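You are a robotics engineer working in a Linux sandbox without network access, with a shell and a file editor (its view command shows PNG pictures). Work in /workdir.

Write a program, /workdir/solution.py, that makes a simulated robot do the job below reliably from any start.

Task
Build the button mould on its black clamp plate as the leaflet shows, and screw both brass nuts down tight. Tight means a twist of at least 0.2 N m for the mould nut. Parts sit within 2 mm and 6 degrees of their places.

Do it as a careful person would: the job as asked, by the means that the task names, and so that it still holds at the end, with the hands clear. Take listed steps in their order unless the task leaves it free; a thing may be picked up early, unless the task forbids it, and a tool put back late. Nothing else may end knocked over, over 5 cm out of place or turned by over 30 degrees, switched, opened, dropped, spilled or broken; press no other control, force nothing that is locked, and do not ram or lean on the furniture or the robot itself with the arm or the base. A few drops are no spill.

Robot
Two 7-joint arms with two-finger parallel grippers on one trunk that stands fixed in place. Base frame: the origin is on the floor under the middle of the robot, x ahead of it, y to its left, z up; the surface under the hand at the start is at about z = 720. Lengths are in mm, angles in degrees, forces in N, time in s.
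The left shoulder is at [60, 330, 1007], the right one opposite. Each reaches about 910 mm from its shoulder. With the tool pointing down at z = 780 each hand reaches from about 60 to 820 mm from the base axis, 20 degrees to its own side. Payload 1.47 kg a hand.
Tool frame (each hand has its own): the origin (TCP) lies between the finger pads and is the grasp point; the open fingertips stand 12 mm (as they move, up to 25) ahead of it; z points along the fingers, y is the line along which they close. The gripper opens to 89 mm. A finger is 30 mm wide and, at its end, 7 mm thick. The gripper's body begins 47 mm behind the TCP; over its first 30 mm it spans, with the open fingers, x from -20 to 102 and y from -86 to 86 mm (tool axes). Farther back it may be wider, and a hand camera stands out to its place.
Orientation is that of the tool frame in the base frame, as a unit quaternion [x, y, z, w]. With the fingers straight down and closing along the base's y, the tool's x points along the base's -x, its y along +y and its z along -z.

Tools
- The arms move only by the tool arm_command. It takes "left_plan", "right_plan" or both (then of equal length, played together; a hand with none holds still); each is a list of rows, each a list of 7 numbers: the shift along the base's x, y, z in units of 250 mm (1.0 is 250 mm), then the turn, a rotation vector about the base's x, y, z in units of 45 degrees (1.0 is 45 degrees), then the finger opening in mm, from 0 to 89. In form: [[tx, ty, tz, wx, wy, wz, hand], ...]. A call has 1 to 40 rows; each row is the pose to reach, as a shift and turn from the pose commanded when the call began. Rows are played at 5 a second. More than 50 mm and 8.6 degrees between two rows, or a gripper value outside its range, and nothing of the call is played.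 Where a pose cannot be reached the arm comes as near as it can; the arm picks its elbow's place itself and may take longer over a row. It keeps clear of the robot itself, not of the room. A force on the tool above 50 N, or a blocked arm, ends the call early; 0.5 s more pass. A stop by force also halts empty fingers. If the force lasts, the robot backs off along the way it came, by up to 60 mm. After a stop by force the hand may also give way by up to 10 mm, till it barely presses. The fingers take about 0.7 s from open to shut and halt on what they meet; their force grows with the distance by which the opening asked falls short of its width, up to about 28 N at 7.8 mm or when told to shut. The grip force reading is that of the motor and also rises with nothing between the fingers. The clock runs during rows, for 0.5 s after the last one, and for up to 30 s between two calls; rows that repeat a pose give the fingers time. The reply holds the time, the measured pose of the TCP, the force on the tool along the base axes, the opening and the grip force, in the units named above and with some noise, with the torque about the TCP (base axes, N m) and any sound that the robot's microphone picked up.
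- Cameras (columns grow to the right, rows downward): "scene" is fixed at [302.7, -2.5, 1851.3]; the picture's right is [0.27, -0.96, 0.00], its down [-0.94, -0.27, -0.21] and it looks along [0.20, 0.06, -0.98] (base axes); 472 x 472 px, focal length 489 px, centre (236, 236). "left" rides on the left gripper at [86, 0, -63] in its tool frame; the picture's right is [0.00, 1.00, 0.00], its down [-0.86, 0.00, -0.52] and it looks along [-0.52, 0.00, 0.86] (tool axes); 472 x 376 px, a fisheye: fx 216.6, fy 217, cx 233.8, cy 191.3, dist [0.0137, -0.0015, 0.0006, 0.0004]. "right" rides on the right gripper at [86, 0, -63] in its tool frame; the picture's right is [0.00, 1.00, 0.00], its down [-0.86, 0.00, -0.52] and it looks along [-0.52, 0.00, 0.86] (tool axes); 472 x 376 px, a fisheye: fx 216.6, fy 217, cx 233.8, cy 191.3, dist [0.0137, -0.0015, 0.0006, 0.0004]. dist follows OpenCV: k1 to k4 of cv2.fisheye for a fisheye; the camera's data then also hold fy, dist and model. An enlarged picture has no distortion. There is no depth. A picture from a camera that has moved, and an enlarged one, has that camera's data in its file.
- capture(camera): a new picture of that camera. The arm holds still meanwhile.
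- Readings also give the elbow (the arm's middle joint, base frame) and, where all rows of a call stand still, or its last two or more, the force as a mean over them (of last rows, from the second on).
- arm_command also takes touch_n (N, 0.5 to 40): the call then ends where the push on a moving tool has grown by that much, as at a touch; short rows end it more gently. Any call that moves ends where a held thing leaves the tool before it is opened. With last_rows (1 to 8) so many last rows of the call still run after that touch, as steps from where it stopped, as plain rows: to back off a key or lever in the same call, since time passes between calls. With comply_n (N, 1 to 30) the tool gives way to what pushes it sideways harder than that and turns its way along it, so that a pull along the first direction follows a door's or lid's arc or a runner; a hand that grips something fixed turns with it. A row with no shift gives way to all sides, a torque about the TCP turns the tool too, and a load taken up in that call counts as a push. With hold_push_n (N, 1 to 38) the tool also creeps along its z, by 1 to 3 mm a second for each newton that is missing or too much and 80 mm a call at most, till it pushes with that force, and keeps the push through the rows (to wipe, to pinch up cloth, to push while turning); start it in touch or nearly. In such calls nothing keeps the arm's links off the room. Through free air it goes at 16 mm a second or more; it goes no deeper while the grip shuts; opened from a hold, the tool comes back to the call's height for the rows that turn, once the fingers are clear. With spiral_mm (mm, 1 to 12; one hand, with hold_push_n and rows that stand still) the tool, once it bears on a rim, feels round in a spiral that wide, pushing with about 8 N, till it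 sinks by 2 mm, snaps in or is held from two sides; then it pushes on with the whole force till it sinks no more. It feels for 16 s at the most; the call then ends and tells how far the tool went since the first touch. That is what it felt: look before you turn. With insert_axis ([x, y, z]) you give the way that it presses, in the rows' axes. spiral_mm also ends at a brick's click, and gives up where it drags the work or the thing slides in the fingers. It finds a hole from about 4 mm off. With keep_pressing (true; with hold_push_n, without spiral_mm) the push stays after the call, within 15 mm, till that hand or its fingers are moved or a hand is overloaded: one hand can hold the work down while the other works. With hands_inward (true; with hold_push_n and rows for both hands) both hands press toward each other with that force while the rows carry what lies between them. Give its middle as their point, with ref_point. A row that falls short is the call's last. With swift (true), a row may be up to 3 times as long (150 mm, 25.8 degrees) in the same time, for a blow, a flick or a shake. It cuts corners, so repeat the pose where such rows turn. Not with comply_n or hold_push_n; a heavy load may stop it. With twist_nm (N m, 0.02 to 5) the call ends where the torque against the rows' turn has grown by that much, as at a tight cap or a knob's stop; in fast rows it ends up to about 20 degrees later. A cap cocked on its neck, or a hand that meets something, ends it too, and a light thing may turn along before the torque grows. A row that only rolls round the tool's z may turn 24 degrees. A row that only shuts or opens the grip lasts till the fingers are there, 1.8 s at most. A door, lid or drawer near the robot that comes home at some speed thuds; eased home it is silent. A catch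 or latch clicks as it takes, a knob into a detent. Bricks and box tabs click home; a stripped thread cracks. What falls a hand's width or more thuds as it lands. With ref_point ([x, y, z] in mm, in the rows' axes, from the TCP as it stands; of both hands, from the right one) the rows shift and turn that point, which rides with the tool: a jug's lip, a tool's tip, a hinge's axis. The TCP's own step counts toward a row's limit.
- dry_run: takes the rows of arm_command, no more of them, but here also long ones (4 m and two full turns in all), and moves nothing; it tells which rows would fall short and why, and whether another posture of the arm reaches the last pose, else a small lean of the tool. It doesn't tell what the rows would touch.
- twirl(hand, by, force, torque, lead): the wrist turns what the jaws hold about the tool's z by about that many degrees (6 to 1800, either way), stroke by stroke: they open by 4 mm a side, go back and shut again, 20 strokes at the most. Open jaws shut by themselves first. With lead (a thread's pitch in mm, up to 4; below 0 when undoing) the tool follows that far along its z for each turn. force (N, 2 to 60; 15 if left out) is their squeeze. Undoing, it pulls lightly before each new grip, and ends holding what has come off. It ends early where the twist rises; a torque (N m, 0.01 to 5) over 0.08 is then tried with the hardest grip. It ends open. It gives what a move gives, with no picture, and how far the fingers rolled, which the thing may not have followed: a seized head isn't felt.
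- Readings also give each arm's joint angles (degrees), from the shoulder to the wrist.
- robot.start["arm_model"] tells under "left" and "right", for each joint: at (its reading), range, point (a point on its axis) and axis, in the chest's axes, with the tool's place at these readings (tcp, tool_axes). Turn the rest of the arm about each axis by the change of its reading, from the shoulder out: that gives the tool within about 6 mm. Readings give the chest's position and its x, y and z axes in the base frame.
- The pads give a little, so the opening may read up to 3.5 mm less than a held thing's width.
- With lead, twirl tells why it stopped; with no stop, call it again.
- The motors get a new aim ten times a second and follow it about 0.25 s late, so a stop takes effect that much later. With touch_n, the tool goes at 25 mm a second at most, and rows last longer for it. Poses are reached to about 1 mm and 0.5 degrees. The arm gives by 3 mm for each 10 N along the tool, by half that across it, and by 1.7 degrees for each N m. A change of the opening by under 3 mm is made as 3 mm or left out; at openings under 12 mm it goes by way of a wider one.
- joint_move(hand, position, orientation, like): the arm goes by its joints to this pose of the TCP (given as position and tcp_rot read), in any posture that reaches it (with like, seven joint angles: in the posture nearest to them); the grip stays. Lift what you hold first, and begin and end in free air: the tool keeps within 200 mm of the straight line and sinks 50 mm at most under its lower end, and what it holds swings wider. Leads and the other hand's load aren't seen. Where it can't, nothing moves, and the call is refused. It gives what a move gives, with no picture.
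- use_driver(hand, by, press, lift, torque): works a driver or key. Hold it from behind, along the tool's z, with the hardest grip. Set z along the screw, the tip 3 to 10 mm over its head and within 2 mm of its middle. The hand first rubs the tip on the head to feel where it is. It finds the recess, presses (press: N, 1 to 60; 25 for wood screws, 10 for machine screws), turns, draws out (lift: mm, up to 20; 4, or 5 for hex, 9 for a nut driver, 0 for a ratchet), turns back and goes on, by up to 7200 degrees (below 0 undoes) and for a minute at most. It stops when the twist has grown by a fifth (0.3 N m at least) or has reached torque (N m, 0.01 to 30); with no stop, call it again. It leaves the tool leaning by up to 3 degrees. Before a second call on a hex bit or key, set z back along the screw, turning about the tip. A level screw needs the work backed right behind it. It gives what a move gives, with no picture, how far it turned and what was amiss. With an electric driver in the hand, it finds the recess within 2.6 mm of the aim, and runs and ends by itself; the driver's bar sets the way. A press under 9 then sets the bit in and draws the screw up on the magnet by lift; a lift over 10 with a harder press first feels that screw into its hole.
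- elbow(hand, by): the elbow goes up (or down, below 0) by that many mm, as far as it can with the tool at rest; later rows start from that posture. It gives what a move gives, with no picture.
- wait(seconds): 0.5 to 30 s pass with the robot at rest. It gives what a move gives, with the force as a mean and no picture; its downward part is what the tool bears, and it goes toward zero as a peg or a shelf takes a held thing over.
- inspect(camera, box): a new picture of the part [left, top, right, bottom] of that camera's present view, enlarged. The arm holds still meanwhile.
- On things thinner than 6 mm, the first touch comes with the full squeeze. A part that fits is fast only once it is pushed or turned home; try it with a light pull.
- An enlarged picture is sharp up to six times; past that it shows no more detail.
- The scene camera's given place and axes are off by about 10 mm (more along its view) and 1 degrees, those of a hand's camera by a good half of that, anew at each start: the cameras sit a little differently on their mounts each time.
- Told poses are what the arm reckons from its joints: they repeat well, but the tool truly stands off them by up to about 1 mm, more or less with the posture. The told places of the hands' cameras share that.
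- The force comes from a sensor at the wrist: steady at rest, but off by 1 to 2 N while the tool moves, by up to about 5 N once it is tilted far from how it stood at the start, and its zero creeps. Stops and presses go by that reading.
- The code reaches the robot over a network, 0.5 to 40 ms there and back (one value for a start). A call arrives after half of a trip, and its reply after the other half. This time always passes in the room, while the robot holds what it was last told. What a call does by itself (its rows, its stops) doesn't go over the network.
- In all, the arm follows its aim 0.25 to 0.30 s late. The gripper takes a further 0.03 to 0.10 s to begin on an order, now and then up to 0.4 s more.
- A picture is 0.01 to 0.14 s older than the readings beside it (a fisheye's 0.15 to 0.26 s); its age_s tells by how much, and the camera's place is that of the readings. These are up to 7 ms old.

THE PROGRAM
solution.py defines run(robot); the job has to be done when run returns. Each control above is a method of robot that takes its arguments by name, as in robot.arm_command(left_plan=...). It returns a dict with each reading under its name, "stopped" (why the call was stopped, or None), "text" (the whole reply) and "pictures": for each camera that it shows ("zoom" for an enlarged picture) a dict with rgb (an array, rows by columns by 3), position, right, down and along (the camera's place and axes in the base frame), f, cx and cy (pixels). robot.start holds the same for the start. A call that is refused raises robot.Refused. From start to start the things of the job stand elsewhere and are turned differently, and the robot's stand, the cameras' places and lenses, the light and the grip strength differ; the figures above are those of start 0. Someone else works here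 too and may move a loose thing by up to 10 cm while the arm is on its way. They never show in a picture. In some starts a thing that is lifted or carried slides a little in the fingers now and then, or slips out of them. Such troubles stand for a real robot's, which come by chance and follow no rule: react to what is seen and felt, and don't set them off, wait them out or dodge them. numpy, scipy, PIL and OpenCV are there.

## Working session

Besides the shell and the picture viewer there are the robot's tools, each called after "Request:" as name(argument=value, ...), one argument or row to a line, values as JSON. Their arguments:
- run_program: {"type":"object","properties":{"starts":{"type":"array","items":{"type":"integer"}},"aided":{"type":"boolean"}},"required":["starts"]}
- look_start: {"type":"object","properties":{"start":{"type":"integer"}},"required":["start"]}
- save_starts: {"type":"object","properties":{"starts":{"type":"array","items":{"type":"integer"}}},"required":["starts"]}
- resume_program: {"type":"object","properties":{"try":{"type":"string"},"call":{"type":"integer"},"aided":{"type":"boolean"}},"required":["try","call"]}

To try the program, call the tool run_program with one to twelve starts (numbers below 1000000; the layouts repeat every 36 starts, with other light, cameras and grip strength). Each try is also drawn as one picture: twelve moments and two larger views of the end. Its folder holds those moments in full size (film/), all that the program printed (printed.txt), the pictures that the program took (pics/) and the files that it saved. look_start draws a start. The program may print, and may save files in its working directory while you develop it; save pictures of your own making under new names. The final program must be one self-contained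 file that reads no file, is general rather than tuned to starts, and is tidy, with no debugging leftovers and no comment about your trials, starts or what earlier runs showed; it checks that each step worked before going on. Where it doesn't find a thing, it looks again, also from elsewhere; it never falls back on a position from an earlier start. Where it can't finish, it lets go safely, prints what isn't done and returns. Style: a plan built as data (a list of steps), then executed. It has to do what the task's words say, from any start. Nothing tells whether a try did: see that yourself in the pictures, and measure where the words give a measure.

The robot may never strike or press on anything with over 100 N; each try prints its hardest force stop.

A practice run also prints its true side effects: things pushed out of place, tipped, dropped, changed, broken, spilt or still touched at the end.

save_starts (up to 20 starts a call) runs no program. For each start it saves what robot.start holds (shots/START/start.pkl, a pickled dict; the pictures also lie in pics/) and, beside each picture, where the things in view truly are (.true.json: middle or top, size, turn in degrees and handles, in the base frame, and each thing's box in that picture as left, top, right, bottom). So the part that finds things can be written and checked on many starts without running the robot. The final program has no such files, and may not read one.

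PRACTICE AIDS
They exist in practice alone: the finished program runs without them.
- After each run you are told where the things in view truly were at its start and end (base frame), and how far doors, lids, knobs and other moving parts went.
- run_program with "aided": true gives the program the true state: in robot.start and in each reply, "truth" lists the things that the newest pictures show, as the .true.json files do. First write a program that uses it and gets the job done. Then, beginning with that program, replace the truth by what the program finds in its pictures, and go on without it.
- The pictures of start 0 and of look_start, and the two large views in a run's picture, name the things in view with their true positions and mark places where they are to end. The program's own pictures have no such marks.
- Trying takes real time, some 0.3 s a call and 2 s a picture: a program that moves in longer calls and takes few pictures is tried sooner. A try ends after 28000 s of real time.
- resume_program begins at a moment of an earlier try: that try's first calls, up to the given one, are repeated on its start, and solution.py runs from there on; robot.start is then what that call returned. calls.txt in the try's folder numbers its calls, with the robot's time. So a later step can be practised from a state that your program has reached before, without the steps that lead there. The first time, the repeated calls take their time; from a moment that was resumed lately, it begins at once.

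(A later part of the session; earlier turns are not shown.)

```bash
cd /workdir && cat src/f_planner.py src/c_arm.py
```

```text
# ----------------------------------------------------------------------------------- planner

PLAY = 9.0      # how much wider than a part the fingers stand before and after a grip
LEANS = (0, 10, 20, 30)
SHIFTS = (0, 6, -6, 12, -12, 20, -20, 28, -28, 36, -36)
SIGHT = drum(4, 10, 104).moved(CAMERA @ twist([0, 0, 0, -13, 0, 0]))      # from the camera to the fingertips
MIDDLE = upright(480, 0)        # where both hands work most easily
HOLLOW = 4.0    # how much deeper the fingers may go where a fallen part leans on something


@dataclass(eq=False)
class Move:
    """A way for one hand to take a thing from its pose to a seat."""
    cost: float = np.inf
    arm: Arm = None
    thing: Thing = None
    start: np.ndarray = None    # the thing's pose, turned to suit the hand as far as its shape allows
    seat: np.ndarray = None
    hold: np.ndarray = None     # the tool's pose in the thing's frame
    width: float = 0            # between the fingers


def hold_at(kind, lean, shift, width):
    """The tool's pose in a part's frame, with the fingers' lowest corner at the height kind.tips."""
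    axes = tool_axes(0, lean)
    return pose([shift, 0, kind.tips + 15 * abs(axes[2, 0])] - fingertip(width) * axes[:, 2], axes)


def bite(kind, hold, width):
    """How much of a part the pads take hold of; nothing if they meet it where it is wider."""
    def depth(points):
        local = carry(inv(hold), points)
        return np.minimum(15 - np.abs(local[:, 0]), fingertip(width) - local[:, 2])
    if kind.symmetry and not any(solid.drum for solid in kind.shape.solids):
        return kind.height - carry(hold, [(0, 0, fingertip(width))])[0, 2] + 15 * abs(hold[2, 0])
    if width != kind.width:     # from end to end
        return 3 + depth(carry(kind.rest, [(0, 0, 0), (0, 0, width)])).min()
    length = 0
    for solid in kind.shape.solids:
        if abs(solid.half[1] - width / 2) < 1:
            axis = np.outer(np.arange(-solid.half[2], solid.half[2], 0.25), (0, 0, 1))
            length += 0.25 * (depth(carry(solid.frame, axis)) > (kind is not kind.part)).sum()
        elif solid.half[1] > width / 2 and depth(solid.skin()).max() > -1:
            return 0
    return length


def holds(kind, leans, reach=0.0):
    """Ways to hold a part: the cost, the tool's pose in the part's frame, and the width.
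    With reach, the fingers may stand that much farther from its middle."""
    fallen = kind is not kind.part
    sides = [(0, kind.width)] + [(90, 26)] * (kind is RISER)
    if abs(kind.rest[0, 2]) > 0.995:
        sides += [(90, kind.part.height)]
    if kind.symmetry == 360:
        sides += [(yaw + 180, width) for yaw, width in sides]
    for (yaw, width), lean, shift, sunk in itertools.product(sides, leans, SHIFTS, (0, HOLLOW)[:1 + fallen]):
        hold = upright(0, 0, -sunk, yaw) @ hold_at(kind, lean, shift, width)
        long = kind.shape.edges[:, 0, yaw // 90 % 2].max() * bool(kind.symmetry)
        length = bite(kind, hold, width) if abs(shift) <= max(6, 0.45 * long) + reach else 0
        if length > 4.3:
            yield abs(lean) / 8 + 4 * (lean < 0) + min(abs(shift) / 8, 3) ** 2 + 8 / (length - 3.7), hold, width


def pinches(kind):
    """Ways to hold a lying pin that has no room beside it: by the rim of its head, over its shaft."""
    for yaw, lean, back in itertools.product((90, 270), (0, 20, 30, 40, 50), (0, 3)):
        axes = kind.rest[:3, :3] @ twist([0, 0, 0, 0, -90, 0])[:3, :3] @ tool_axes(yaw, lean)
        tips = carry(kind.rest, (0, 0, 2)) - 3.2 * axes[:, 2]
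        low = min(15, (tips[2] - 1) / max(axes[2, 0], 0.01))
        yield 15 + back, pose(tips + (15 - low + back) * axes[:, 0] - fingertip(4) * axes[:, 2], axes), 4


def strain(arm, tool, rise):
    """The cost of a pose for the arm, which also has to stand that much higher."""
    spare, roll = min(arm.spare_reach(tool), arm.spare_reach(raised(tool, rise))), abs(arm.roll(tool))
    lean = lean_of(tool)
    if spare < 4 or roll > (135 if lean < -5 else 110 if lean > 35 else 160) or (lean > 35 and spare > 430):
        return np.inf
    return (max(0, 35 - spare) / 8) ** 2 + 30 * tool[2, 1] ** 2 + (((roll - 88) / 30) ** 2 if lean > 35 else (roll / 100) ** 4)


def lowest_tip(tool, gripper):
    return carry(tool, Shape(solids=gripper.solids[6:12:5]).skin())[:, 2].min()


def crowding(arm, tool, gripper, cloud):
    """The cost of what stands close to the hand."""
    lowest = lowest_tip(tool, gripper)
    if lowest < TABLE + 0.5 or norm(cloud - arm.wrist(tool), axis=1).min() < WRIST_RADIUS + 10:
        return np.inf
    cloud = cloud[(cloud[:, 2] > lowest) & (norm(cloud[:, :2] - tool[:2, 3], axis=1) < 220)]
    local = carry(inv(tool), cloud)
    room = gripper.distance(local).min(initial=7)
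    if room < 1.7:
        return np.inf
    return (7 - room) ** 2 / 2 + 3 * (SIGHT.distance(local).min(initial=1) < 0)


def easiest(bench, arm, places, hold, width, cloud, rise):
    """Of these poses of a part, the one that suits a hold best, after its cost."""
    def rating(tool):
        return strain(arm, tool, rise) + 4 * sum(norm(untwist(inv(other) @ tool)) < 25 for other in bench.failed)
    gripper = hand(width + PLAY, width)
    best, choice = np.inf, None
    for cost, place in sorted(((rating(place @ hold), place) for place in places), key=lambda entry: entry[0]):
        if cost >= best:
            break
        cost += crowding(arm, place @ hold, gripper, cloud)
        if cost < best:
            best, choice = cost, place
    return best, choice


def best_move(bench, thing, ways, seats, rise=CARRY_Z - TABLE):
    """The easiest of these ways to hold a thing and take it to one of the poses that seats(arm) gives."""
    best, ways = Move(), sorted(ways, key=lambda way: way[0])
    for arm in bench.arms:
        cloud = bench.scenery(arm, thing).skin()
        for cost, hold, width in ways:
            if cost >= best.cost:
                break
            taking, start = easiest(bench, arm, thing.kind.alike(thing.pose), hold, width, cloud,
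                                    CARRY_Z - thing.pose[2, 3])
            if cost + taking < best.cost:
                giving, seat = easiest(bench, arm, seats(arm), hold, width, cloud, rise)
                if cost + taking + giving < best.cost:
                    best = Move(cost + taking + giving, arm, thing, start, seat, hold, width)
    return best


def cheapest(moves):
    return min(moves, key=lambda move: move.cost, default=Move())


def free_spots(bench, thing, kind, count):
    """Poses for a thing, as that kind, at some points in easy reach of both hands that leave it most room."""
    points = [(x, y) for x in range(340, 600, 15) for y in range(-240, 241, 15)]
    yaws = np.arange(0, 360, 30 if kind.symmetry else 360)
    outline = np.vstack([kind.shape.edges[::10, 0], [(0, side * (kind.width / 2 + 18), 0) for side in (-1, 0, 1)]])
    outlines = np.array([carry(upright(0, 0, TABLE + 5, yaw), outline * (1, 1, 0)) for yaw in yaws])
    scenery = bench.scenery(bench.arms[0], thing)
    room = np.array([scenery.distance((outlines + (*point, 0)).reshape(-1, 3)).reshape(len(yaws), -1).min(1)
                     for point in points])
    worth = np.minimum(room, 45).max(1) - norm(points - MIDDLE[:2, 3], axis=1) / 20
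    chosen = []
    for i in np.argsort(-worth):
        if len(chosen) < count and all(norm(np.subtract(points[i], points[j])) > 40 for j in chosen):
            chosen.append(i)
    spots = [upright(*points[i], yaw=yaw) for i in chosen for yaw in yaws[room[i] > np.clip(room[i].max() - 3, 4, 20)]]
    return spots if kind.symmetry else [place for spot in spots for place in kind.alike(spot)]


def lifting_hold(kind):
    """How a fallen part is held for righting it: the hand leans back while the part lies low."""
    backhand = -20 if kind.part.size > 35 else -30
    if kind.tilt[2, 0] > 0:
        return hold_at(kind, backhand, kind.ahead, kind.width)
    return kind.rest @ hold_at(kind.part, backhand, kind.ahead, kind.width)


def handy_spots(bench, thing, kind, count):
    """Free spots; for a fallen kind, only those from which it is easily righted."""
    spots = free_spots(bench, thing, kind, count)
    if kind is kind.part:
        return spots
    hold, cloud = lifting_hold(kind), bench.scenery(bench.arms[0], thing).skin()
    return [spot for spot in spots if any(
        easiest(bench, arm, [spot], hold, kind.width, cloud, CARRY_Z - TABLE)[0] < 4 for arm in bench.arms)]


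def best_fit(bench, thing, step):
    """The easiest way to take a part to its seat."""
    kind = step.kind
    ways = holds(kind, LEANS)
    if kind is NUT:     # the hand has to turn round the stud
        ways = [(8 * lean, hold_at(NUT, lean, 0, NUT.width), NUT.width) for lean in (0, 1.5, 3, 4.5)]
    return best_move(bench, thing, ways, lambda arm: kind.alike(bench.clamp[arm] @ pose(step.seat)),
                     CARRY_Z - TABLE - step.seat[2])


def best_shift(bench, thing):
    """The easiest way to put a thing where there is room round it."""
    kind = thing.kind
    spots = [raised(spot, HOLLOW * (kind is not kind.part)) for spot in handy_spots(bench, thing, kind, 5)]
    ways = [*holds(kind, (*LEANS, 40, 50, -10, -20, -30), 24), *(pinches(kind) if kind is LYING_PIN else ())]
    return best_move(bench, thing, ways, lambda arm: spots)


def best_lift(bench, thing):
    """The easiest way to right a fallen part."""
    kind, hold = thing.kind, lifting_hold(thing.kind)
    lowest = min(carry(kind.tilt, kind.shape.skin())[:, 2].min(),
                 lowest_tip(kind.tilt @ hold, hand(kind.width + PLAY)) - 1)
    landing = pose((*-(kind.tilt @ kind.outcome)[:2, 3], -lowest)) @ kind.tilt
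    turn = upright(0, 0, 0, -heading((kind.tilt @ kind.outcome)[:, 0]) * bool(kind.becomes.symmetry))
    spots = [spot @ turn @ landing for spot in handy_spots(bench, thing, kind.becomes, 8)]
    return best_move(bench, thing, [(0, hold, kind.width)], lambda arm: spots)


def pressing_poses(arm, thing, cloud):
    """The easiest poses with the shut fingers on top of a thing, each after its cost."""
    skin, gripper, rated = thing.shape.skin(), hand(0), []
    for along, aside, yaw, lean in itertools.product((0, -.5, .5), (0, -5, 5), range(0, 360, 30), (0, 25)):
        axes = tool_axes(heading(thing.pose[:, 0]) + yaw, lean)
        point = carry(thing.pose, (along * thing.kind.size, aside, 0))
        under = skin[norm((skin - point)[:, :2], axis=1) < 8]
        tool = pose((*point[:2], under[:, 2].max(initial=0)) - fingertip(0) * axes[:, 2] + 15 * np.sign(lean) * axes[:, 0], axes)
        cost = strain(arm, tool, 40) + 4 * abs(along) + abs(aside) / 2 + lean / 8
        if cost < np.inf and len(under):
            rated.append((cost, tool))
    rated = [(cost + crowding(arm, tool, gripper, cloud), tool) for cost, tool in rated]
    return sorted(rated, key=lambda entry: entry[0])[:8]


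def best_drag(bench, thing):
    """The easiest way to drag a thing to where the fingers have more room. It may nudge loose parts aside."""
    def merit(way):
        room = scenery.distance(carry(way, fingers)).reshape(-1, 2).min(1).max()
        return min(room, 25) - gap(way @ thing.pose, MIDDLE) / 10

    def meets(shape, way):
        walls = cloud[(cloud[:, 2] > thing.shape.skin()[:, 2].min() + 3) & (shape.distance(cloud) < 0.5)]
        least = thing.shape.distance(walls).min(initial=0) - 1
        return np.logical_or.accumulate([thing.shape.moved(step).distance(walls).min(initial=0) < least for step in way])
    kind, scenery, best, ways = thing.kind, bench.scenery(bench.arms[0], thing), Move(), []
    cloud, fixed = scenery.skin(), bench.mould.moved(bench.clamp[bench.arms[0]]) + together(bench.fixtures)
    fingers = np.vstack([carry(place, (along * kind.size, side * (kind.width / 2 + 8), kind.tips + 3))
                         for place in kind.alike(thing.pose) for along in (0, -.4, .4) for side in (1, -1)])
    for bearing in heading(bench.rack.pose[:, 0]) + np.arange(0, 360, 15):
        way = [pose(by * upright(0, 0, 0, bearing)[:3, 0]) for by in range(15, 200, 15)]
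        blocked, nudges = meets(fixed, way), meets(scenery, way)
        ways += [(merit(way[i]) - merit(pose()) - i / 4, nudges[i], way[:i + 1])
                 for i in range(1, len(way), 2) if not blocked[i]]
    for arm in bench.arms:
        for (cost, tool), (gain, nudge, way) in itertools.product(pressing_poses(arm, thing, cloud), ways):
            if gain > 2 and cost - gain + 20 * nudge < best.cost:
                cost = max(cost, *(strain(arm, step @ tool, 40) + crowding(arm, step @ tool, hand(0), cloud) for step in way))
                best = cheapest([best, Move(cost - gain + 20 * nudge, arm, thing, thing.pose, way[-1] @ thing.pose,
                                            inv(thing.pose) @ tool)])
    return best


# -------------------------------------------------------------------------------------- arms

CAMERA = pose((86, 0, -63.4), np.array([[0, 1, 0], [-.8559, 0, -.5171], [-.5171, 0, .8559]]).T)
UPPER_AND_FOREARM, WRIST_OFFSET, WRIST_TO_TCP, WRIST_RADIUS = 648.8, 76.0, 247.0, 75.0
TRAVEL_Z = 875.0     # the empty fingers clear the studs
CARRY_Z = 842.0      # and so does the foot of a carried part
HAND_SKIN = hand(89).skin()[::7]


class Arm:
    """One arm with its gripper and camera. Poses are those of the tool, as the arm tells them."""

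    def __init__(self, robot, side):
        self.robot, self.side = robot, side
        self.sign = 1 if side == 'left' else -1
        start = robot.start
        self.shoulder = np.add(start['chest position'], start['arm_model'][side]['point'][0])
        self.lens = start['pictures'][side]
        self.home = pose(self.shoulder * [1, 1, 0] + [400, self.sign * 130, 980], tool_axes(self.sign * 18))
        self.mount, self.table_chroma, self.balked = np.eye(4), None, False
        self.take(start)
        self.aim = self.tool
        self.asked = self.opening

    def take(self, reply):
        def read(name):
            return np.array(reply[f'{self.side}_{name}'], float)
        self.tool = pose(read('position'), Rotation.from_quat(read('tcp_rot')).as_matrix())
        self.force, self.moment = read('force'), read('moment')
        self.opening, self.joints = float(read('opening')), read('joint angles')
        return reply

    def bearing(self, tool):
        return heading(tool[:3, 3] - WRIST_TO_TCP * tool[:3, 2] - self.shoulder)

    def roll(self, tool):
        """How far the last joint stands from the middle of its range."""
        return wrap(heading(tool[:3, 0]) - self.bearing(tool))

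    def wrist(self, tool):
        roll = np.radians(self.roll(tool))
        return carry(tool, (-WRIST_OFFSET * np.cos(roll), -WRIST_OFFSET * np.sin(roll), -WRIST_TO_TCP))

    def spare_reach(self, tool):
        out = tool[:3, 3] - WRIST_TO_TCP * tool[:3, 2] - self.shoulder
        along = out @ tool[:3, 2]
        return UPPER_AND_FOREARM - np.hypot(norm(out - along * tool[:3, 2]) - WRIST_OFFSET, along)

    def play(self, poses, opening=None, **options):
        """One call through these poses; returns why it ended early, or None."""
        if opening is not None:
            self.asked = float(np.clip(opening, 0, 89))
        rows = []
        for target in poses:
            turn = Rotation.from_matrix(target[:3, :3] @ self.aim[:3, :3].T).as_rotvec(degrees=True)
            rows.append([*((target[:3, 3] - self.aim[:3, 3]) / 250), *(turn / 45), self.asked])
        reply = self.take(self.robot.arm_command(**{f'{self.side}_plan': rows}, **options))
        if reply['stopped']:
            way = [blend(start, end, part) for start, end in zip((self.aim, *poses), poses)
                   for part in np.linspace(0, 1, 5 + int(2 * norm(end - start)))]
            self.aim = min(way, key=lambda point: norm((point - self.tool)[:3] * (60, 60, 60, 1)))
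        else:
            self.aim = poses[-1]
        return reply['stopped']

    def line(self, start, end, step, turn=8.0):
        """Poses from start to end; the yaw goes the way that the last joint can."""
        def numbers(tool):
            yaw, roll = heading(tool[:3, 0]), self.roll(tool)
            if abs(roll) > 165 and abs(wrap(roll - self.joints[6])) < 25:
                roll = self.joints[6]
            yaw += 360 * round((self.bearing(tool) + roll - yaw) / 360)
            plain = tool_axes(yaw, lean_of(tool))
            return np.r_[tool[:3, 3], yaw, lean_of(tool), untwist(pose(axes=plain.T @ tool[:3, :3]))[3:]]
        a, b = numbers(start), numbers(end)
        count = int(max(1, np.ceil(norm((b - a)[:3]) / step), np.ceil(norm((b - a)[3:]) / turn)))
        return [pose(v[:3], tool_axes(*v[3:5])) @ twist([0, 0, 0, *v[5:]])
                for v in np.linspace(a, b, count + 1)[1:]]

    def go(self, *waypoints, step=45.0, opening=None, rest=1, **options):
        """Straight lines through the waypoints; returns why it ended early, or None."""
        poses = []
        for start, end in zip((self.aim, *waypoints), waypoints):
            poses += self.line(start, end, step)
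        poses += [poses[-1]] * rest
        while poses:
            turns = [norm(untwist(inv(self.aim) @ target)[3:]) for target in poses[:40]]
            count = next((i for i, turn in enumerate(turns) if turn > 165), len(turns))
            stopped = self.play(poses[:count], opening, **options)
            if stopped:
                return stopped
            poses = poses[count:]
        return None

    def move(self, *waypoints, **options):
        """Like go, but it has to arrive."""
        for way in (waypoints, waypoints[-1:]):
            stopped = self.go(*way, **options)
            miss = untwist(inv(way[-1]) @ self.tool)
            if stopped:
                break
            if norm(miss[:3]) < 2.5 and norm(miss[3:]) < 2:
                self.aim = blend(self.aim, self.tool, 0.25)
                return
            log('    MISS', miss, self.force)  #DEV
            self.aim = self.tool
        self.balked = not stopped
        raise Trouble(f'the {self.side} hand did not get there ({stopped or "out of reach"})')

    def press(self, force, rows=2, **options):
        """Pushes straight down with a steady force; returns why it ended early, or None."""
        plan = {f'{self.side}_plan': [[0, 0, 0, 0, 0, 0, self.asked]] * rows}
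        reply = self.take(self.robot.arm_command(**plan, hold_push_n=force, insert_axis=[0, 0, -1], **options))
        self.aim = raised(self.aim, self.tool[2, 3] - self.aim[2, 3])
        return reply['stopped']

    def fingers(self, opening):
        self.play([self.aim] * 2, opening)

    def rest(self):
        self.take(self.robot.wait(seconds=0.5))
        return self

    def twisted(self, elbow=90):
        """Whether the arm has balked, its elbow has swung out by more than that, or its wrist has turned over."""
        return self.balked or abs(self.joints[2]) > elbow or abs(self.joints[4]) > 90

    def straighten(self):
        """Goes home by the joints, into the posture with the elbow up."""
        self.go(raised(self.aim, max(0, self.home[2, 3] - self.aim[2, 3])))
        if self.tool[2, 3] < TRAVEL_Z - 5:
            raise Trouble(f'the {self.side} arm is stuck')
        self.take(self.robot.joint_move(
            hand=self.side, position=list(self.home[:3, 3]),
            orientation=list(Rotation.from_matrix(self.home[:3, :3]).as_quat()), like=[-18, 0, 0, 120, 0, 60, 0]))
        self.aim, self.balked = self.tool, False

    def camera(self):
        return self.tool @ CAMERA @ self.mount

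    def look(self, points):
        """An enlarged picture that holds these points, as far as the lens shows them."""
        seen = carry(inv(self.camera()), points)
        flat = np.clip(seen[:, :2] / np.maximum(seen[:, 2:], 1), (-1.5, -1.15), (1.5, 1.0))
        low, high = flat.min(0), flat.max(0)
        half = np.maximum((high - low) / 2, 0.17)
        corners = (low + high) / 2 + half * np.array([[-1, -1], [1, -1], [-1, 1], [1, 1]])
        radius = np.maximum(norm(corners, axis=1, keepdims=True), 1e-6)
        lens = self.lens
        u, v = (corners * np.arctan(radius) / radius * lens['f'] + (lens['cx'], lens['cy'])).T
        rows, columns = lens['rgb'].shape[:2]
        box = np.clip([max(u[0], u[2]), max(v[0], v[1]), min(u[1], u[3]), min(v[2], v[3])],
                      0, [columns, rows] * 2)
        reply = self.robot.inspect(camera=self.side, box=[float(edge) for edge in box])
        return View(reply['pictures']['zoom'], self)


def overhead(point, height, yaw, lean):
    """The tool pose that puts the camera that high over a point."""
    axes = tool_axes(yaw, lean)
    return pose(np.add(point, (0, 0, height)) - axes @ CAMERA[:3, 3], axes)


def square(point, half):
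    return np.add(point, [(a * half, b * half, 0) for a in (-1, 1) for b in (-1, 1)])


def grown(points, by):
    return np.vstack([points + way * by for way in (*np.eye(3), *-np.eye(3))])
```

```bash
cd /workdir && ls -d runs/* tries/* 2>/dev/null | tail -12; ls dev; d=$(ls -d */037_start49); ls $d | head -50; cut -c1-190 $d/log.txt | sed -n 1,110p
```

```text
runs/034_start43
runs/034_start45
runs/035_start40
runs/035_start41
runs/035_start46
runs/035_start47
runs/036_start40
runs/036_start42
runs/036_start47
runs/036_start48
runs/037_start44
runs/037_start49
__pycache__
build.py
closetest.py
collect.py
drops.py
ed.py
hooks.py
kinds0.py
layout_007_start0.pkl
layout_007_start13.pkl
layout_008_start1.pkl
layout_008_start2.pkl
layout_008_start3.pkl
layout_008_start4.pkl
layout_008_start5.pkl
layout_008_start6.pkl
layout_008_start7.pkl
layout_008_start8.pkl
lib.py
lib0.py
m10.py
m11.py
m12.py
m13.py
m14.py
m5.py
m6.py
m7.py
m8.py
m9.py
meas0.py
meas1.py
meas2.py
meas3.py
meas4.py
mont.py
mounts.pkl
q1.py
q2.py
q3.py
q4.py
q5.py
q6.py
q7.py
stock.py
sum.sh
t1.py
t2.py
tumbled.py
vis0.py
x1.py
x2.py
x3.py
x4.py
x5.py
calls.txt
cases.pkl
close_0126.pkl
close_0144.pkl
close_0162.pkl
close_0180.pkl
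close_0198.pkl
close_0216.pkl
close_0234.pkl
close_0252.pkl
close_0282.pkl
close_0289.pkl
close_0296.pkl
close_0344.pkl
close_0395.pkl
close_0445.pkl
close_0496.pkl
close_0514.pkl
close_0526.pkl
film
film.png
log.txt
ov
pics
printed.txt
raw.txt
solution.py
start.pkl
state_00.pkl
state_01.pkl
stock_0120.pkl
stock_0138.pkl
stock_0156.pkl
stock_0174.pkl
stock_0192.pkl
stock_0210.pkl
stock_0228.pkl
stock_0246.pkl
stock_0275.pkl
stock_0337.pkl
stock_0388.pkl
stock_0436.pkl
stock_0489.pkl
stock_0508.pkl
stock_0520.pkl
views.pkl
[58 56] calibrated right [ 1.5   0.36  4.04 -0.17  0.18  0.43] [659.22  49.32 720.     0.     0.    89.81]
[73 84] calibrated left [ 0.68 -1.01 -0.47 -0.47 -0.21 -0.5 ] [659.71  49.66 720.     0.     0.    89.93]
[73 84] stock 18 of 18 gone [] new []
[73 84] checkpoint 0 real 103 cpu 42
[73 84] STEP ejector plate (0, 0, 14) right 5.5 [444.19 204.78 720.    90.97] lean 10 hold [-9.92  0.   27.35] yaw at seat 90
[76 121]   overhead [ 0.56  0.86 -0.35] 0.98
[76 121]    marks 1.0
[79 129]   hover [-0.32  0.01  0.1 ] 0.87
[81 132]   shut 50.0 [ 0.46  0.77 -0.27 -0.14  0.14 -0.03] [ 0.2 -1.   0.7] [-0.01  0.11  0.  ]
[82 132]   noted [ 0.27 -0.66  0.    0.    0.   -0.09]  50.0 truth [ 0.68 -0.05 -0.12] tilt 0
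[85 137]   mould [1.3  0.07 0.06] 0.97 at point [-0.07  1.3 ]
[88 142]   in hand [ 0.08 -0.03  0.2  -0.01 -0.26  0.07] (0, 0, 0, 0.99) 50.0 truth [ 0.42  0.18 -0.42] tilt 0
[91 153]     down [ 0.66 -0.38  0.19] [-0.2 -1.7  4.3] [ 0.13 -0.02 -0.02]
[92 153]   in hand [ 0.05 -0.01  0.12  0.01 -0.07 -0.05] (0, 0, 0, 0.97) 50.0 truth [ 0.16 -0.2  -0.34] tilt 0
[92 153]     lowered [-0.21 -0.62  0.35  0.06 -0.33  0.15]
[97 159]   check 0 [ 0.62 -0.13 -0.09 -0.22  0.66  0.11] 0.98
[97 159] checkpoint 1 real 145 cpu 44
[97 159] STEP ejector pin (17, 0, 20) left 3.4 [785.48 132.2  724.   -15.09] lean 20 hold [-8.42  0.   70.27] yaw at seat 0
[100 166]   overhead [-0.39 -0.5   0.  ] 0.98
[103 171]   hover [-0.08 -0.05  0.  ] 0.99
[105 176]   shut 5.9 [-0.43  0.49  0.24  0.05 -0.03  0.21] [-0.5  0.7 -0.2] [-0.11 -0.09 -0.03]
[106 176]   hidden
[109 180] DROP at [776.85 134.11 911.87] opening 0.0
[109 180] TROUBLE the left hand did not get there (injected drop)
[114 184]   check 0 [ 1.63  0.04 -0.08  0.42  1.66  0.  ] 0.46
[114 184]   check 4 [ 0.38 -0.04  3.96  1.18 -1.27  0.  ] 0.31
[114 184] REVIEW ejector pin False False
[120 186] TRUTH [('ejector pin', [840.0, 120.0, 724.0], 167.0, 93), ('ejector pin', [785.0, 84.0, 754.0], -90.0, 0)]
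[120 186]   rated [('fallen ejector pin', 0.41, 0.39, 842, 121, 720, 70), ('fallen ejector pin', 0.41, 0.38, 842, 122, 720, -108), ('fallen ejector pin', 0.3, 0.35, 672, 186, 720, 16), ('fal
[126 204]    close fallen ejector pin 0.35 0.58 [841. 119. 725.] 93 true [([840.0, 120.0, 724.0], 93), ([785.0, 84.0, 754.0], 0)]
[126 204] stock 17 of 17 gone [] new [('fallen ejector pin', 841, 119, 720, 70)]
[126 204] CHOICE inf inf inf
[126 204] DRAG fallen ejector pin left [840.79 118.85 720.    70.33] to [817.34 205.74  70.33] 3.9
[130 246]     dragged [ 0.78 -1.68 -7.74] [-0.5 -1.4  4. ]
[131 247]     MISS [-2.67 -1.29  3.6   0.16 -0.37  0.04] [-0.7  0.9 -0.6]
[138 250] TRUTH [('ejector pin', [840.0, 120.0, 724.0], 167.0, 93), ('ejector pin', [785.0, 84.0, 754.0], -90.0, 0)]
[138 250]   rated [('fallen ejector pin', 0.39, 0.47, 840, 119, 720, 71), ('fallen ejector pin', 0.39, 0.39, 840, 118, 720, -109), ('ejector pin', 0.6, 0.28, 783, 137, 724, 90), ('fallen eje
[144 265]    close fallen ejector pin 0.37 0.63 [841. 119. 725.] 93 true [([840.0, 120.0, 724.0], 93), ([785.0, 84.0, 754.0], 0)]
[144 265] stock 17 of 17 gone [] new [('fallen ejector pin', 841, 119, 720, 70)]
[144 265] CHOICE inf inf inf
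[144 265] DRAG fallen ejector pin left [840.89 119.24 720.    70.21] to [817.84 206.24  70.21] 3.7
[148 297]     dragged [ 1.41 -2.09 -7.74] [-0.3 -1.6  4.1]
[149 298]     MISS [-4.53 -1.14  4.6   0.06 -0.48 -0.12] [-0.5  1.1 -0.6]
[156 302] TRUTH [('ejector pin', [841.0, 120.0, 724.0], 167.0, 93), ('ejector pin', [785.0, 84.0, 754.0], -90.0, 0)]
[156 302]   rated [('fallen ejector pin', 0.38, 0.49, 840, 119, 720, 71), ('fallen ejector pin', 0.38, 0.37, 840, 118, 720, -109), ('ejector pin', 0.6, 0.15, 783, 36, 724, 90), ('ejector pin
[162 318]    close fallen ejector pin 0.37 0.62 [841. 119. 725.] 93 true [([841.0, 120.0, 724.0], 93), ([785.0, 84.0, 754.0], 0)]
[162 318] stock 17 of 17 gone [] new [('fallen ejector pin', 841, 119, 720, 70)]
[162 318] CHOICE inf inf inf
[162 318] DRAG fallen ejector pin left [840.98 119.34 720.    70.31] to [817.89 206.33  70.31] 3.9
[166 352]     dragged [ 1.14 -1.67 -7.54] [-0.9 -1.8  4.5]
[167 354]     MISS [-3.63 -1.58  3.37  0.17 -0.39  0.02] [-0.6  1.1 -0.7]
[174 357] TRUTH [('ejector pin', [841.0, 120.0, 724.0], 167.0, 93), ('ejector pin', [785.0, 84.0, 754.0], -90.0, 0)]
[174 357]   rated [('fallen ejector pin', 0.38, 0.46, 841, 120, 720, -107), ('fallen ejector pin', 0.38, 0.46, 840, 120, 720, 71), ('ejector pin', 0.6, 0.21, 784, 132, 724, 90), ('fallen eje
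[180 372]    close fallen ejector pin 0.37 0.63 [841. 120. 725.] 93 true [([841.0, 120.0, 724.0], 93), ([785.0, 84.0, 754.0], 0)]
[180 372] stock 17 of 17 gone [] new [('fallen ejector pin', 841, 120, 720, 71)]
[180 372] CHOICE inf inf inf
[180 372] DRAG fallen ejector pin left [841.14 119.93 720.    70.69] to [818.05 206.92  70.69] 3.8
[184 401]     dragged [ 0.99 -2.92 -7.54] [ 0.  -2.3  4.8]
[185 402]     MISS [-3.9  -2.17  3.45  0.28 -0.41  0.04] [-0.6  1.  -0.5]
[192 406] TRUTH [('ejector pin', [841.0, 121.0, 724.0], 167.0, 93), ('ejector pin', [785.0, 84.0, 754.0], -90.0, 0)]
[192 406]   rated [('fallen ejector pin', 0.39, 0.52, 843, 119, 720, 70), ('fallen ejector pin', 0.39, 0.51, 844, 120, 720, -107), ('ejector pin', 0.25, 0.29, 945, 375, 720, 0), ('ejector pi
[198 421]    close fallen ejector pin 0.39 0.64 [841. 120. 725.] 93 true [([841.0, 121.0, 724.0], 93), ([785.0, 84.0, 754.0], 0)]
[198 421] stock 17 of 17 gone [] new [('fallen ejector pin', 841, 120, 720, 70)]
[198 421] CHOICE inf inf inf
[198 421] DRAG fallen ejector pin left [841.3  119.93 720.    70.35] to [818.38 206.96  70.35] 4.2
[202 452]     dragged [ 0.54 -1.59 -7.64] [-0.2 -1.8  4.1]
[203 453]     MISS [-2.94 -0.73  3.92  0.17 -0.39  0.02] [-0.7  1.  -0.7]
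[210 456] TRUTH [('ejector pin', [841.0, 121.0, 724.0], 167.0, 93), ('ejector pin', [785.0, 84.0, 754.0], -90.0, 0)]
[210 456]   rated [('fallen ejector pin', 0.39, 0.47, 841, 120, 720, 71), ('fallen ejector pin', 0.39, 0.35, 841, 119, 720, -109), ('ejector pin', 0.6, 0.19, 783, 133, 724, 90), ('ejector pi
[216 473]    close fallen ejector pin 0.37 0.67 [841. 120. 725.] 93 true [([841.0, 121.0, 724.0], 93), ([785.0, 84.0, 754.0], 0)]
[216 473] stock 17 of 17 gone [] new [('fallen ejector pin', 841, 120, 720, 72)]
[216 473] CHOICE inf inf inf
[216 473] DRAG fallen ejector pin left [841.37 120.43 720.    71.96] to [818.27 207.42  71.96] 4.9
[220 502]     dragged [ 1.16 -1.47 -7.64] [-0.4 -1.4  3.9]
[221 504]     MISS [-2.61 -1.37  2.53  0.08 -0.24  0.02] [-0.8  1.2 -0.7]
[228 507] TRUTH [('ejector pin', [842.0, 123.0, 724.0], 167.0, 93), ('ejector pin', [785.0, 84.0, 754.0], -90.0, 0)]
[228 507]   rated [('fallen ejector pin', 0.39, 0.48, 841, 123, 720, 71), ('fallen ejector pin', 0.39, 0.46, 841, 122, 720, -108), ('ejector pin', 0.3, 0.55, 642, 112, 734, 0), ('ejector pin
[234 524]    close fallen ejector pin 0.35 0.63 [843. 122. 725.] 93 true [([842.0, 123.0, 724.0], 93), ([785.0, 84.0, 754.0], 0)]
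[234 524] stock 17 of 17 gone [] new [('fallen ejector pin', 843, 122, 720, 70)]
[234 524] CHOICE inf inf inf
[234 524] DRAG fallen ejector pin left [843.01 121.53 720.    70.3 ] to [819.78 208.48  70.3 ] 8.4
[238 554]     dragged [ 1.05 -2.02 -7.54] [-0.3 -1.6  3.8]
[239 555]     MISS [-2.98 -1.96  3.67  0.24 -0.27 -0.2 ] [-0.7  1.1 -1. ]
[246 558] TRUTH [('ejector pin', [843.0, 123.0, 724.0], 167.0, 93), ('ejector pin', [785.0, 84.0, 754.0], -90.0, 0)]
[246 558]   rated [('fallen ejector pin', 0.4, 0.47, 842, 124, 720, 71), ('fallen ejector pin', 0.4, 0.38, 842, 122, 720, -108), ('ejector pin', 0.31, 0.6, 642, 112, 734, 0), ('ejector pin',
[252 575]    close fallen ejector pin 0.36 0.68 [843. 122. 725.] 93 true [([843.0, 123.0, 724.0], 93), ([785.0, 84.0, 754.0], 0)]
[252 575] stock 17 of 17 gone [] new [('fallen ejector pin', 843, 122, 720, 71)]
[252 575] CHOICE inf inf inf
[252 575] SHIFT ejector pin left [783.47  85.26 724.   -15.09] to [445. -30. -45.] 3.4
[254 590]   overhead [ 1.88 -1.15  0.  ] 1.0
[257 595]   hover [-0.32  0.1   0.  ] 0.98
[259 599]   shut 5.9 [0.37 0.13 0.11 0.2  0.07 0.12] [-0.8  1.1 -0.7] [-0.17 -0.14 -0.03]
[260 599]   noted [-0.28  0.01 -0.   -0.    0.    0.  ]  5.9 truth [0.46 0.28 0.13] tilt 0
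[264 609]   in hand [-0.04  0.03 -0.09  0.    0.02 -0.  ] (0, 0, 0, 0.98) 5.9 truth [ 0.28 -0.75 -0.  ] tilt 0
[266 612]     set down [ 0.04 -0.39 -0.08] [-0.5  0.7 -0.6]
[268 616] CHOICE inf inf inf
[268 616] TROUBLE no hand can get at the fallen ejector pin
[275 632] TRUTH [('ejector pin', [843.0, 123.0, 724.0], 167.0, 93), ('ejector pin', [445.0, -30.0, 750.0], -120.0, 0)]
[275 632]   rated [('ejector pin', 0.44, 0.4, 621, 138, 734, 0), ('ejector pin', 0.52, 0.32, 620, -40, 734, 0), ('fallen ejector pin', 0.22, 0.36, 614, 57, 733, 88), ('ejector pin', 0.52, 0.
[282 650]    close ejector pin 0.37 0.18 [618. 140. 767.] 0 true []
[289 680]    close fallen ejector pin 0.17 0.28 [637. -51. 739.] 93 true []
[296 707]    close ejector pin 0.11 0.15 [617.  56. 764.] 0 true []
[296 707] stock 16 of 17 gone [] new []
[337 747]   rated [('fallen ejector pin', 0.41, 0.58, 844, 123, 720, 70), ('ejector pin', 0.6, 0.4, 784, 133, 724, 90), ('fallen ejector pin', 0.41, 0.38, 844, 123, 720, -109), ('fallen ejec
[344 787]    close fallen ejector pin 0.35 0.66 [843. 123. 725.] 93 true [([843.0, 123.0, 724.0], 93)]
[344 787] stock 17 of 17 gone [] new [('fallen ejector pin', 843, 123, 720, 71)]
[344 787] CHOICE inf inf inf
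[344 787] TROUBLE no hand can get at the fallen ejector pin
[388 829]   rated [('fallen ejector pin', 0.42, 0.54, 843, 123, 720, -107), ('fallen ejector pin', 0.42, 0.52, 842, 122, 720, 72), ('fallen ejector pin', 0.11, 0.69, 807, 98, 720, -89), ('fa
[395 868]    close fallen ejector pin 0.37 0.65 [843. 123. 725.] 93 true [([843.0, 123.0, 724.0], 93)]
```

```bash
cd /workdir && cat src/d_vision.py
```

```text
# ------------------------------------------------------------------------------------ vision

OPPONENTS = np.array([[.577, .577, .577], [1.06, -1.06, 0], [.5, .5, -1]], np.float32)
CLEAR_EDGE = 0.06


class View:
    """An enlarged picture from a hand's camera."""

    def __init__(self, picture, arm):
        left, _, right = np.linalg.svd(np.array([picture[k] for k in ('right', 'down', 'along')]).T)
        self.tool = pose(arm.tool[:3, 3], left @ right @ CAMERA[:3, :3].T)
        self.told, self.arm = self.tool @ CAMERA, arm
        self.fingers = Shape(solids=hand(arm.opening).moved(self.tool).solids[6:-1])
        self.focal, self.centre = picture['f'], np.array([picture['cx'], picture['cy']]) - 0.5
        self.rgb = picture['rgb']
        self.size, self.known_edges = np.array(self.rgb.shape[1::-1]), np.zeros((*self.rgb.shape[:2], 2), np.float32)

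    @property
    def camera(self):
        return self.told @ self.arm.mount

    def smooth(self):
        return cv2.GaussianBlur(self.rgb.astype(np.float32), (0, 0), 0.8)

    def pixels(self, points):
        """Where points, given in the camera's frame, fall."""
        return self.centre + self.focal * points[..., :2] / np.maximum(points[..., 2:], 1)

    def shows(self, points, border=3):
        pixels = self.pixels(carry(inv(self.camera), points))
        return ((pixels > border) & (pixels < self.size - 1 - border)).all(-1)

    def clear(self, points, hiding):
        """Which of these points are in the picture with nothing before them."""
        clear = self.shows(points)
        clear[clear] = ~(self.fingers + hiding).hides(self.camera[:3, 3], points[clear], 0.7)
        return clear

    def discount(self, shape):
        """From now on, the edges of what is known to be there count for nothing else."""
        edges = Shape(shape.edges[self.shows(shape.edges[:, 0])], shape.solids).visible(self.camera[:3, 3])
        ends = carry(inv(self.camera), edges[:, :1] + edges[:, 1:] * [[-1.2], [1.2]])
        for (start, end), depth in zip(self.pixels(ends), ends[:, 0, 2]):
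            way = (end - start) / max(norm(end - start), 1e-9)
            cv2.line(self.known_edges, *np.rint([start, end]).astype(int).tolist(), (way[1], -way[0]),
                     int(np.clip(2 * self.focal / depth, 1, 30)))

    def exposes(self, thing, hiding):
        """Whether most of what the fingers leave to be seen of a thing is not hidden otherwise."""
        points = thing.shape.visible(self.camera[:3, 3])[:, 0]
        return self.clear(points, hiding).sum() > max(15, 0.5 * self.clear(points, Shape()).sum())


def sample(image, pixels):
    pixels = pixels.astype(np.float32)
    return cv2.remap(image, pixels[..., 0], pixels[..., 1], cv2.INTER_LINEAR, borderMode=cv2.BORDER_REPLICATE)


def nearest_edges(image, pixels, normals, radius):
    """For each pixel, how far along its normal the best edge lies, and that edge's contrast."""
    step = max(1.0, radius / 8)
    count = int(np.ceil(radius / step))
    offsets = np.arange(-count - 2, count + 3) * step
    line = pixels[:, None] + offsets[:, None] * normals[:, None]
    along = normals[:, None, ::-1] * (1, -1)
    profile = np.mean([sample(image, line + aside * along) for aside in (-2, 0, 2)], axis=0)
    slope = norm((profile[:, 2:] - profile[:, :-2]) @ OPPONENTS.T, axis=2)
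    before, here, after = slope[:, :-2], slope[:, 1:-1], slope[:, 2:]
    peaks = np.where((here >= before) & (here > after), here / (profile[:, 2:-2].mean(2) + 30), 0)
    best = (np.arange(len(pixels)), (np.sqrt(peaks) * np.exp(-(offsets[2:-2] / radius) ** 2)).argmax(1))
    bend = np.minimum(before[best] - 2 * here[best] + after[best], -1e-9)
    nudge = np.clip((before[best] - after[best]) / bend / 2, -0.5, 0.5)
    return offsets[2:-2][best[1]] + nudge * step, peaks[best]


class Match:
    """The edges of a shape that one view shows, and where the picture has them."""

    def __init__(self, view, image, shape, seen, radius, hiding):
        edges = shape.visible(inv(seen)[:3, 3])
        edges = edges[view.clear(carry(view.camera @ seen, edges[:, 0]), hiding)]
        self.view, self.points, self.ways = view, edges[:, 0], edges[:, 1]
        local = carry(seen, self.points)
        pixels = view.pixels(local)
        along = view.pixels(carry(seen, self.points + 0.1 * edges[:, 1])) - pixels
        self.normals = along[:, ::-1] * (1, -1) / np.maximum(norm(along, axis=1, keepdims=True), 1e-9)
        self.found, self.contrast, self.scale = pixels, np.zeros(0), 1.0
        if len(edges):
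            self.scale = view.focal / np.median(local[:, 2])
            offsets, self.contrast = nearest_edges(image, pixels, self.normals, max(2.0, radius * self.scale))
            self.found = pixels + offsets[:, None] * self.normals
            self.contrast *= np.abs((sample(view.known_edges, self.found[None])[0] * self.normals).sum(1)) < 0.93

    def misses(self, seen):
        """In mm, across each edge."""
        return ((self.view.pixels(carry(seen, self.points)) - self.found) * self.normals).sum(1) / self.scale


def adjust(views, shape, seen_by, spread, radius, hiding=Shape()):
    """Finds the numbers x for which the shape, posed by seen_by(x) in each view's camera frame,
    lies on the pictures' edges; spread tells how far each may be from 0. Gives x and the share
    of the edges that were met."""
    spread = np.array(spread, float)
    free = np.flatnonzero(spread)
    images = [view.smooth() for view in views]
    x = np.zeros(len(spread))
    for reach in np.geomspace(radius, 0.9, 3 + int(radius)):
        matches = [Match(view, image, shape, seen, reach, hiding)
                   for view, image, seen in zip(views, images, seen_by(x))]
        contrast = np.concatenate([match.contrast for match in matches])
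        if len(contrast) < 12:
            return x, 0.0

        def misses(numbers):
            return np.concatenate([match.misses(seen) for match, seen in zip(matches, seen_by(numbers))])
        miss = misses(x)
        slopes = np.array([misses(x + 0.01 * np.eye(len(x))[i]) - miss for i in free]).T / 0.01
        change = np.zeros(len(free))
        for _ in range(4):
            weight = np.minimum(contrast / 0.2, 1) ** 2 / (1 + ((miss + slopes @ change) / (reach / 4)) ** 2)
            weighed = slopes.T * weight / (0.7 * reach) ** 2
            change = -np.linalg.solve(weighed @ slopes + np.diag(spread[free] ** -2),
                                      weighed @ miss + x[free] / spread[free] ** 2)
        x[free] += change
    return x, float(np.mean((np.abs(misses(x)) < 0.6) & (contrast > CLEAR_EDGE)))


def fit(views, shape, guess, spread, radius, hiding=Shape()):
    """The shape's pose near the guess, and the share of its edges that were met."""
    x, share = adjust(views, shape, lambda x: [inv(view.camera) @ guess @ twist(x) for view in views],
                      spread, radius, hiding)
    return guess @ twist(x), share


def as_seen(view, thing, hiding):
    """A thing's edges toward this view, moved to just where the picture has them, in its own frame."""
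    seen = inv(view.camera) @ thing.pose
    match = Match(view, view.smooth(), thing.kind.shape, seen, 0.9, hiding)
    points = carry(seen, match.points)
    points[:, :2] = (match.found - view.centre) / view.focal * points[:, 2:]
    shown = np.stack([carry(inv(seen), points), match.ways], 1)[match.contrast > CLEAR_EDGE]
    rest = thing.kind.shape.visible(inv(seen)[:3, 3])
    return Shape(np.vstack([shown, rest[~view.clear(carry(thing.pose, rest[:, 0]), hiding)]]))


def chroma(rgb):
    """Red over green and green over blue; shadow leaves them as they are."""
    return -np.diff(np.log(rgb + 6.0), axis=-1)


def likeness(rgb, colour, table):
    """From 0 to 1: how well pixels show a colour, which is told against the table's. Glare half counts."""
    colour, seen = np.array(colour, np.float32), chroma(rgb) - table.astype(np.float32)
    like = np.exp(-((seen - colour) ** 2).sum(-1) / max(0.55 * norm(colour), 0.12) ** 2)
    brightest = rgb[..., np.cumsum([0, *(colour + table)]).argmin()]
    return np.maximum(like, np.clip((brightest - 235) / 20, 0, 0.6))


def features(view, pixels, colour):
    """For a grid of pixels: the edge there, as a vector at twice its angle, and the likeness to a colour."""
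    flat = sample(view.smooth(), pixels)
    by_x, by_y = np.gradient(flat @ OPPONENTS.T, axis=(0, 1))
    edge = ((by_x + 1j * by_y) ** 2).sum(2) / (flat.mean(2) + 30) ** 2
    edge *= (1 - 0.6 * norm(sample(view.known_edges, pixels), axis=2)) / (np.abs(edge) + CLEAR_EDGE ** 2)
    return np.dstack([edge.real, edge.imag, likeness(flat, colour, view.arm.table_chroma), np.ones(edge.shape)])


def ground_map(views, grid, colour):
    """The features of a level grid of points, as means over the views."""
    total = np.zeros((*grid.shape[:2], 4), np.float32)
    for view in views:
        shown = 8 * np.argwhere(view.shows(grid[::8, ::8]))
        if len(shown):
            patch = tuple(slice(max(0, low - 8), high + 8) for low, high in zip(shown.min(0), shown.max(0)))
            pixels = view.pixels(carry(inv(view.camera), grid[patch]))
            total[patch] += features(view, pixels, colour) * view.shows(grid[patch])[..., None]
    return total[..., :3] / np.maximum(total[..., 3:], 1)


def sightings(views, kind, low, high, yaws=None, floor=TABLE):
    """The likeliest poses of a kind of thing between two corners, with their scores."""
    yaws = kind.yaws() if yaws is None else yaws
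    face, edges = kind.face.edges, kind.shape.visible(np.array([0, 0, 5000.]))
    edges = edges[np.abs(edges[:, 0, 2] - kind.level) < 4]
    size = norm(np.vstack([edges, face])[:, 0, :2], axis=1).max()
    cell = 1 + int(size > 31) + int(size > 90)
    half = int(size / cell) + 2
    cells = (np.subtract(high, low) // cell).astype(int) + 2 * half
    x, y = np.mgrid[:cells[0] * cell, :cells[1] * cell] + np.reshape(low, (2, 1, 1)) - half * cell - (cell - 1) / 2
    ground = ground_map(views, np.dstack([x, y, np.full(x.shape, floor + kind.level)]), kind.colour)
    layers = cv2.split(cv2.resize(ground, tuple(cells[::-1]), interpolation=cv2.INTER_AREA))

    def mean_over(layer, points, weights):
        pattern = np.zeros((2 * half + 1,) * 2, np.float32)
        np.add.at(pattern, tuple(np.rint(points[:, :2] / cell + half).astype(int).T), weights / len(points))
        return cv2.filter2D(layer, -1, pattern)[half:-half, half:-half]
    best, turned = np.zeros((2, *(cells - 2 * half)), np.float32)
    for yaw in yaws:
        turn = upright(0, 0, 0, yaw)
        points, ways = carry(turn, edges[:, 0]), carry(turn, edges[:, 1])
        wanted = -(ways[:, 0] + 1j * ways[:, 1]) ** 2
        score = ((mean_over(layers[0], points, wanted.real) + mean_over(layers[1], points, wanted.imag))
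                 * mean_over(layers[2], carry(turn, face[:, 0]), 1.0))
        turned[score > best], best = yaw, np.maximum(score, best)
    peaks = np.argwhere((best >= cv2.dilate(best, np.ones((9, 9)))) & (best > 0.03))
    return [(float(best[peak]), Thing(kind, upright(*(low + cell * np.array(peak)), floor, turned[peak])))
            for peak in sorted(map(tuple, peaks), key=best.__getitem__, reverse=True)[:80]]


def aspects(part):
    """Many directions to see a part from, and for each some points: on its edges, on its skin, and just beside it."""
    def some(points, count):
        return points[np.linspace(0, len(points) - 1, count).astype(int)]
    kind = kinds_of(part)[-1]
    shape = kind.shape.moved(pose((0, 0, -part.height / 2)) @ inv(kind.rest))
    skin, halo, eyes = shape.skin(), grown(shape.skin()[::3], 5), Rotation.random(200, 0).apply((0, 0, 250))
    return (eyes, np.array([some(shape.visible(eye), 36) for eye in eyes]),
            np.array([some(skin[~shape.hides(eye, skin, -0.3)], 17) for eye in eyes]),
            np.array([some(halo[~shape.hides(eye, 2 * halo - eye, 2)], 23) for eye in eyes]))


def tumbled(views, part, point):
    """A likely frame at the middle of a part that lies near a point, tipped in any way. It is
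    bred from random ones: the best are kept and nudged, by less and less."""
    def rating(turns, middles, blur):
        axes, score = turns.as_matrix(), 0
        for view, layers in zip(views, maps):
            aspect = (((view.camera[:3, 3] - middles)[:, None] @ axes)[:, 0] @ eyes.T).argmax(1)
            turn, places = axes.transpose(0, 2, 1) @ view.camera[:3, :3], carry(inv(view.camera), middles)[:, None]
            on_edge, ahead, on_skin, beside = (view.pixels(places + points[aspect] @ turn)
                                               for points in (edges[:, :, 0], edges.sum(2), skins, halos))
            way = (ahead - on_edge) @ (1j, 1)
            edge = sample(cv2.GaussianBlur(layers[..., :2], (0, 0), blur), on_edge) @ (1, -1j)
            met = -(edge * (way / (np.abs(way) + 1e-9)) ** 2).real.mean(1)
            inside, outside = (sample(layers[..., 2].copy(), pixels).mean(1) for pixels in (on_skin, beside))
            score += np.log((np.maximum(met, 0) + 0.03) * (inside + 0.02) ** 2 * (1.1 - outside) ** 2)
        lowest = middles[:, 2] + (axes[:, 2] @ skins[::10].reshape(-1, 3).T).min(1)
        return score - np.maximum(TABLE - lowest, 0) / 2
    eyes, edges, skins, halos = aspects(part)
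    radii = np.hypot(skins[..., [1, 2, 0]], skins[..., [2, 0, 1]]).max((0, 1))
    maps = [np.pad(features(view, np.dstack(np.meshgrid(*map(np.arange, view.size - 2))) + 1, part.colour),
                   ((1, 1), (1, 1), (0, 0))).astype(np.float32) for view in views]
    chance, reach = np.random.default_rng(), 30 + part.size / 3
    turns = Rotation.random(30000, chance)
    middles = chance.uniform((*point - reach, TABLE), (*point + reach, TABLE + 110), (30000, 3))
    for step in np.geomspace(6, 0.7, 16):
        best = np.repeat(np.argsort(-rating(turns, middles, 1.5 * step + 1))[:int(12 * step ** 2)], 12)
        nudges = chance.normal(0, 2 * step, (len(best), 6)) * chance.random((len(best), 1)) ** 2
        nudges[::12] = 0
        turns, middles = turns[best] * Rotation.from_rotvec(nudges[:, 3:] / radii), middles[best] + nudges[:, :3]
    return pose(middles[0], turns[0].as_matrix())


def resting(part, middle):
    """What a part with its middle in that frame is, either way round: the kind that is least tipped."""
    things = []
    for flip in (0, 180):
        frames = [middle @ twist([0, 0, 0, flip, 0, 0]) @ upright(0, 0, -part.height / 2, yaw)
                  for yaw in np.arange(0, 360, part.symmetry or 2)]
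        things.append(max((Thing(kind, frame @ inv(kind.rest)) for kind in kinds_of(part) for frame in frames),
                          key=lambda thing: thing.pose[2, 2]))
    return [thing for thing in things if thing.pose[2, 2] > 0.5]


def settle(views, thing, radius=3.0, hiding=Shape(), unseen=0.0):
    """Slides a thing on its support to where the views show it; gives the share of edges met."""
    points, spread = thing.shape.edges[::3, 0], [radius, radius, 0, 0, 0, thing.kind.yaw_step * bool(thing.kind.symmetry)]
    steps, shares, weights = [], [], []
    for view in views:
        shown = view.clear(points, hiding).mean()
        if shown > 0.2:
            found, share = fit([view], thing.kind.shape, thing.pose, spread, radius, hiding)
            steps.append(untwist(inv(thing.pose) @ found))
            shares.append(share)
            weights.append(share ** 4 * shown ** 2 + 1e-9)
    if not steps:
        return unseen
    thing.pose = thing.pose @ twist(np.average(steps, 0, weights))
    return float(np.mean(shares))


def pin_down(view, thing, radius, hiding):
    """Settles a thing from several starts, so that no neighbouring edge is taken for its own."""
    for reach in (radius, 1.0):
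        tries = [Thing(thing.kind, pose(shift) @ thing.pose) for shift in (np.zeros(3), *square(np.zeros(3), 0.7 * reach))]
        shares = [settle([view], other, reach, hiding) for other in tries]
        best = np.argmax(shares + np.array([0.02, 0, 0, 0, 0]))
        thing.pose = tries[best].pose
    return shares[best]


def side_up(views, thing, hiding):
    """A thing's kind, with a flat plate's marks telling whether it lies upside down."""
    part = thing.kind.part
    if part not in UPSIDE_DOWN or thing.kind not in (part, UPSIDE_DOWN[part]):
        return thing.kind
    _, share = fit(views, part.marks, thing.pose, [.2, .2, 0, 0, 0, 0], 1, hiding)
    log('   marks', round(share, 2))  #DEV
    return part if share > 0.3 else UPSIDE_DOWN[part]


def polish(views, thing, spread, hiding):
    """Fits a thing to several views at once, anew from round its best pose while that meets more edges."""
    def tried(step):
        place, share = fit(views, thing.kind.shape, thing.pose @ twist(step), spread, 2, hiding)
        moved = Thing(thing.kind, place)
        sunk = moved.shape.skin()[:, 2].min() < TABLE - 2 or (apart and moved.overlaps(hiding, thing.give))
        return (thing.pose, 0.0) if sunk else (place, share)
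    steps, apart = np.diag(spread)[np.flatnonzero(spread)], not thing.overlaps(hiding, thing.give)
    thing.pose, best = tried(np.zeros(6))
    for _ in range(3):
        place, share = max(map(tried, (*steps, *-steps)), key=lambda result: result[1])
        if share < best + 0.03:
            break
        thing.pose, best = place, share
    return best
```

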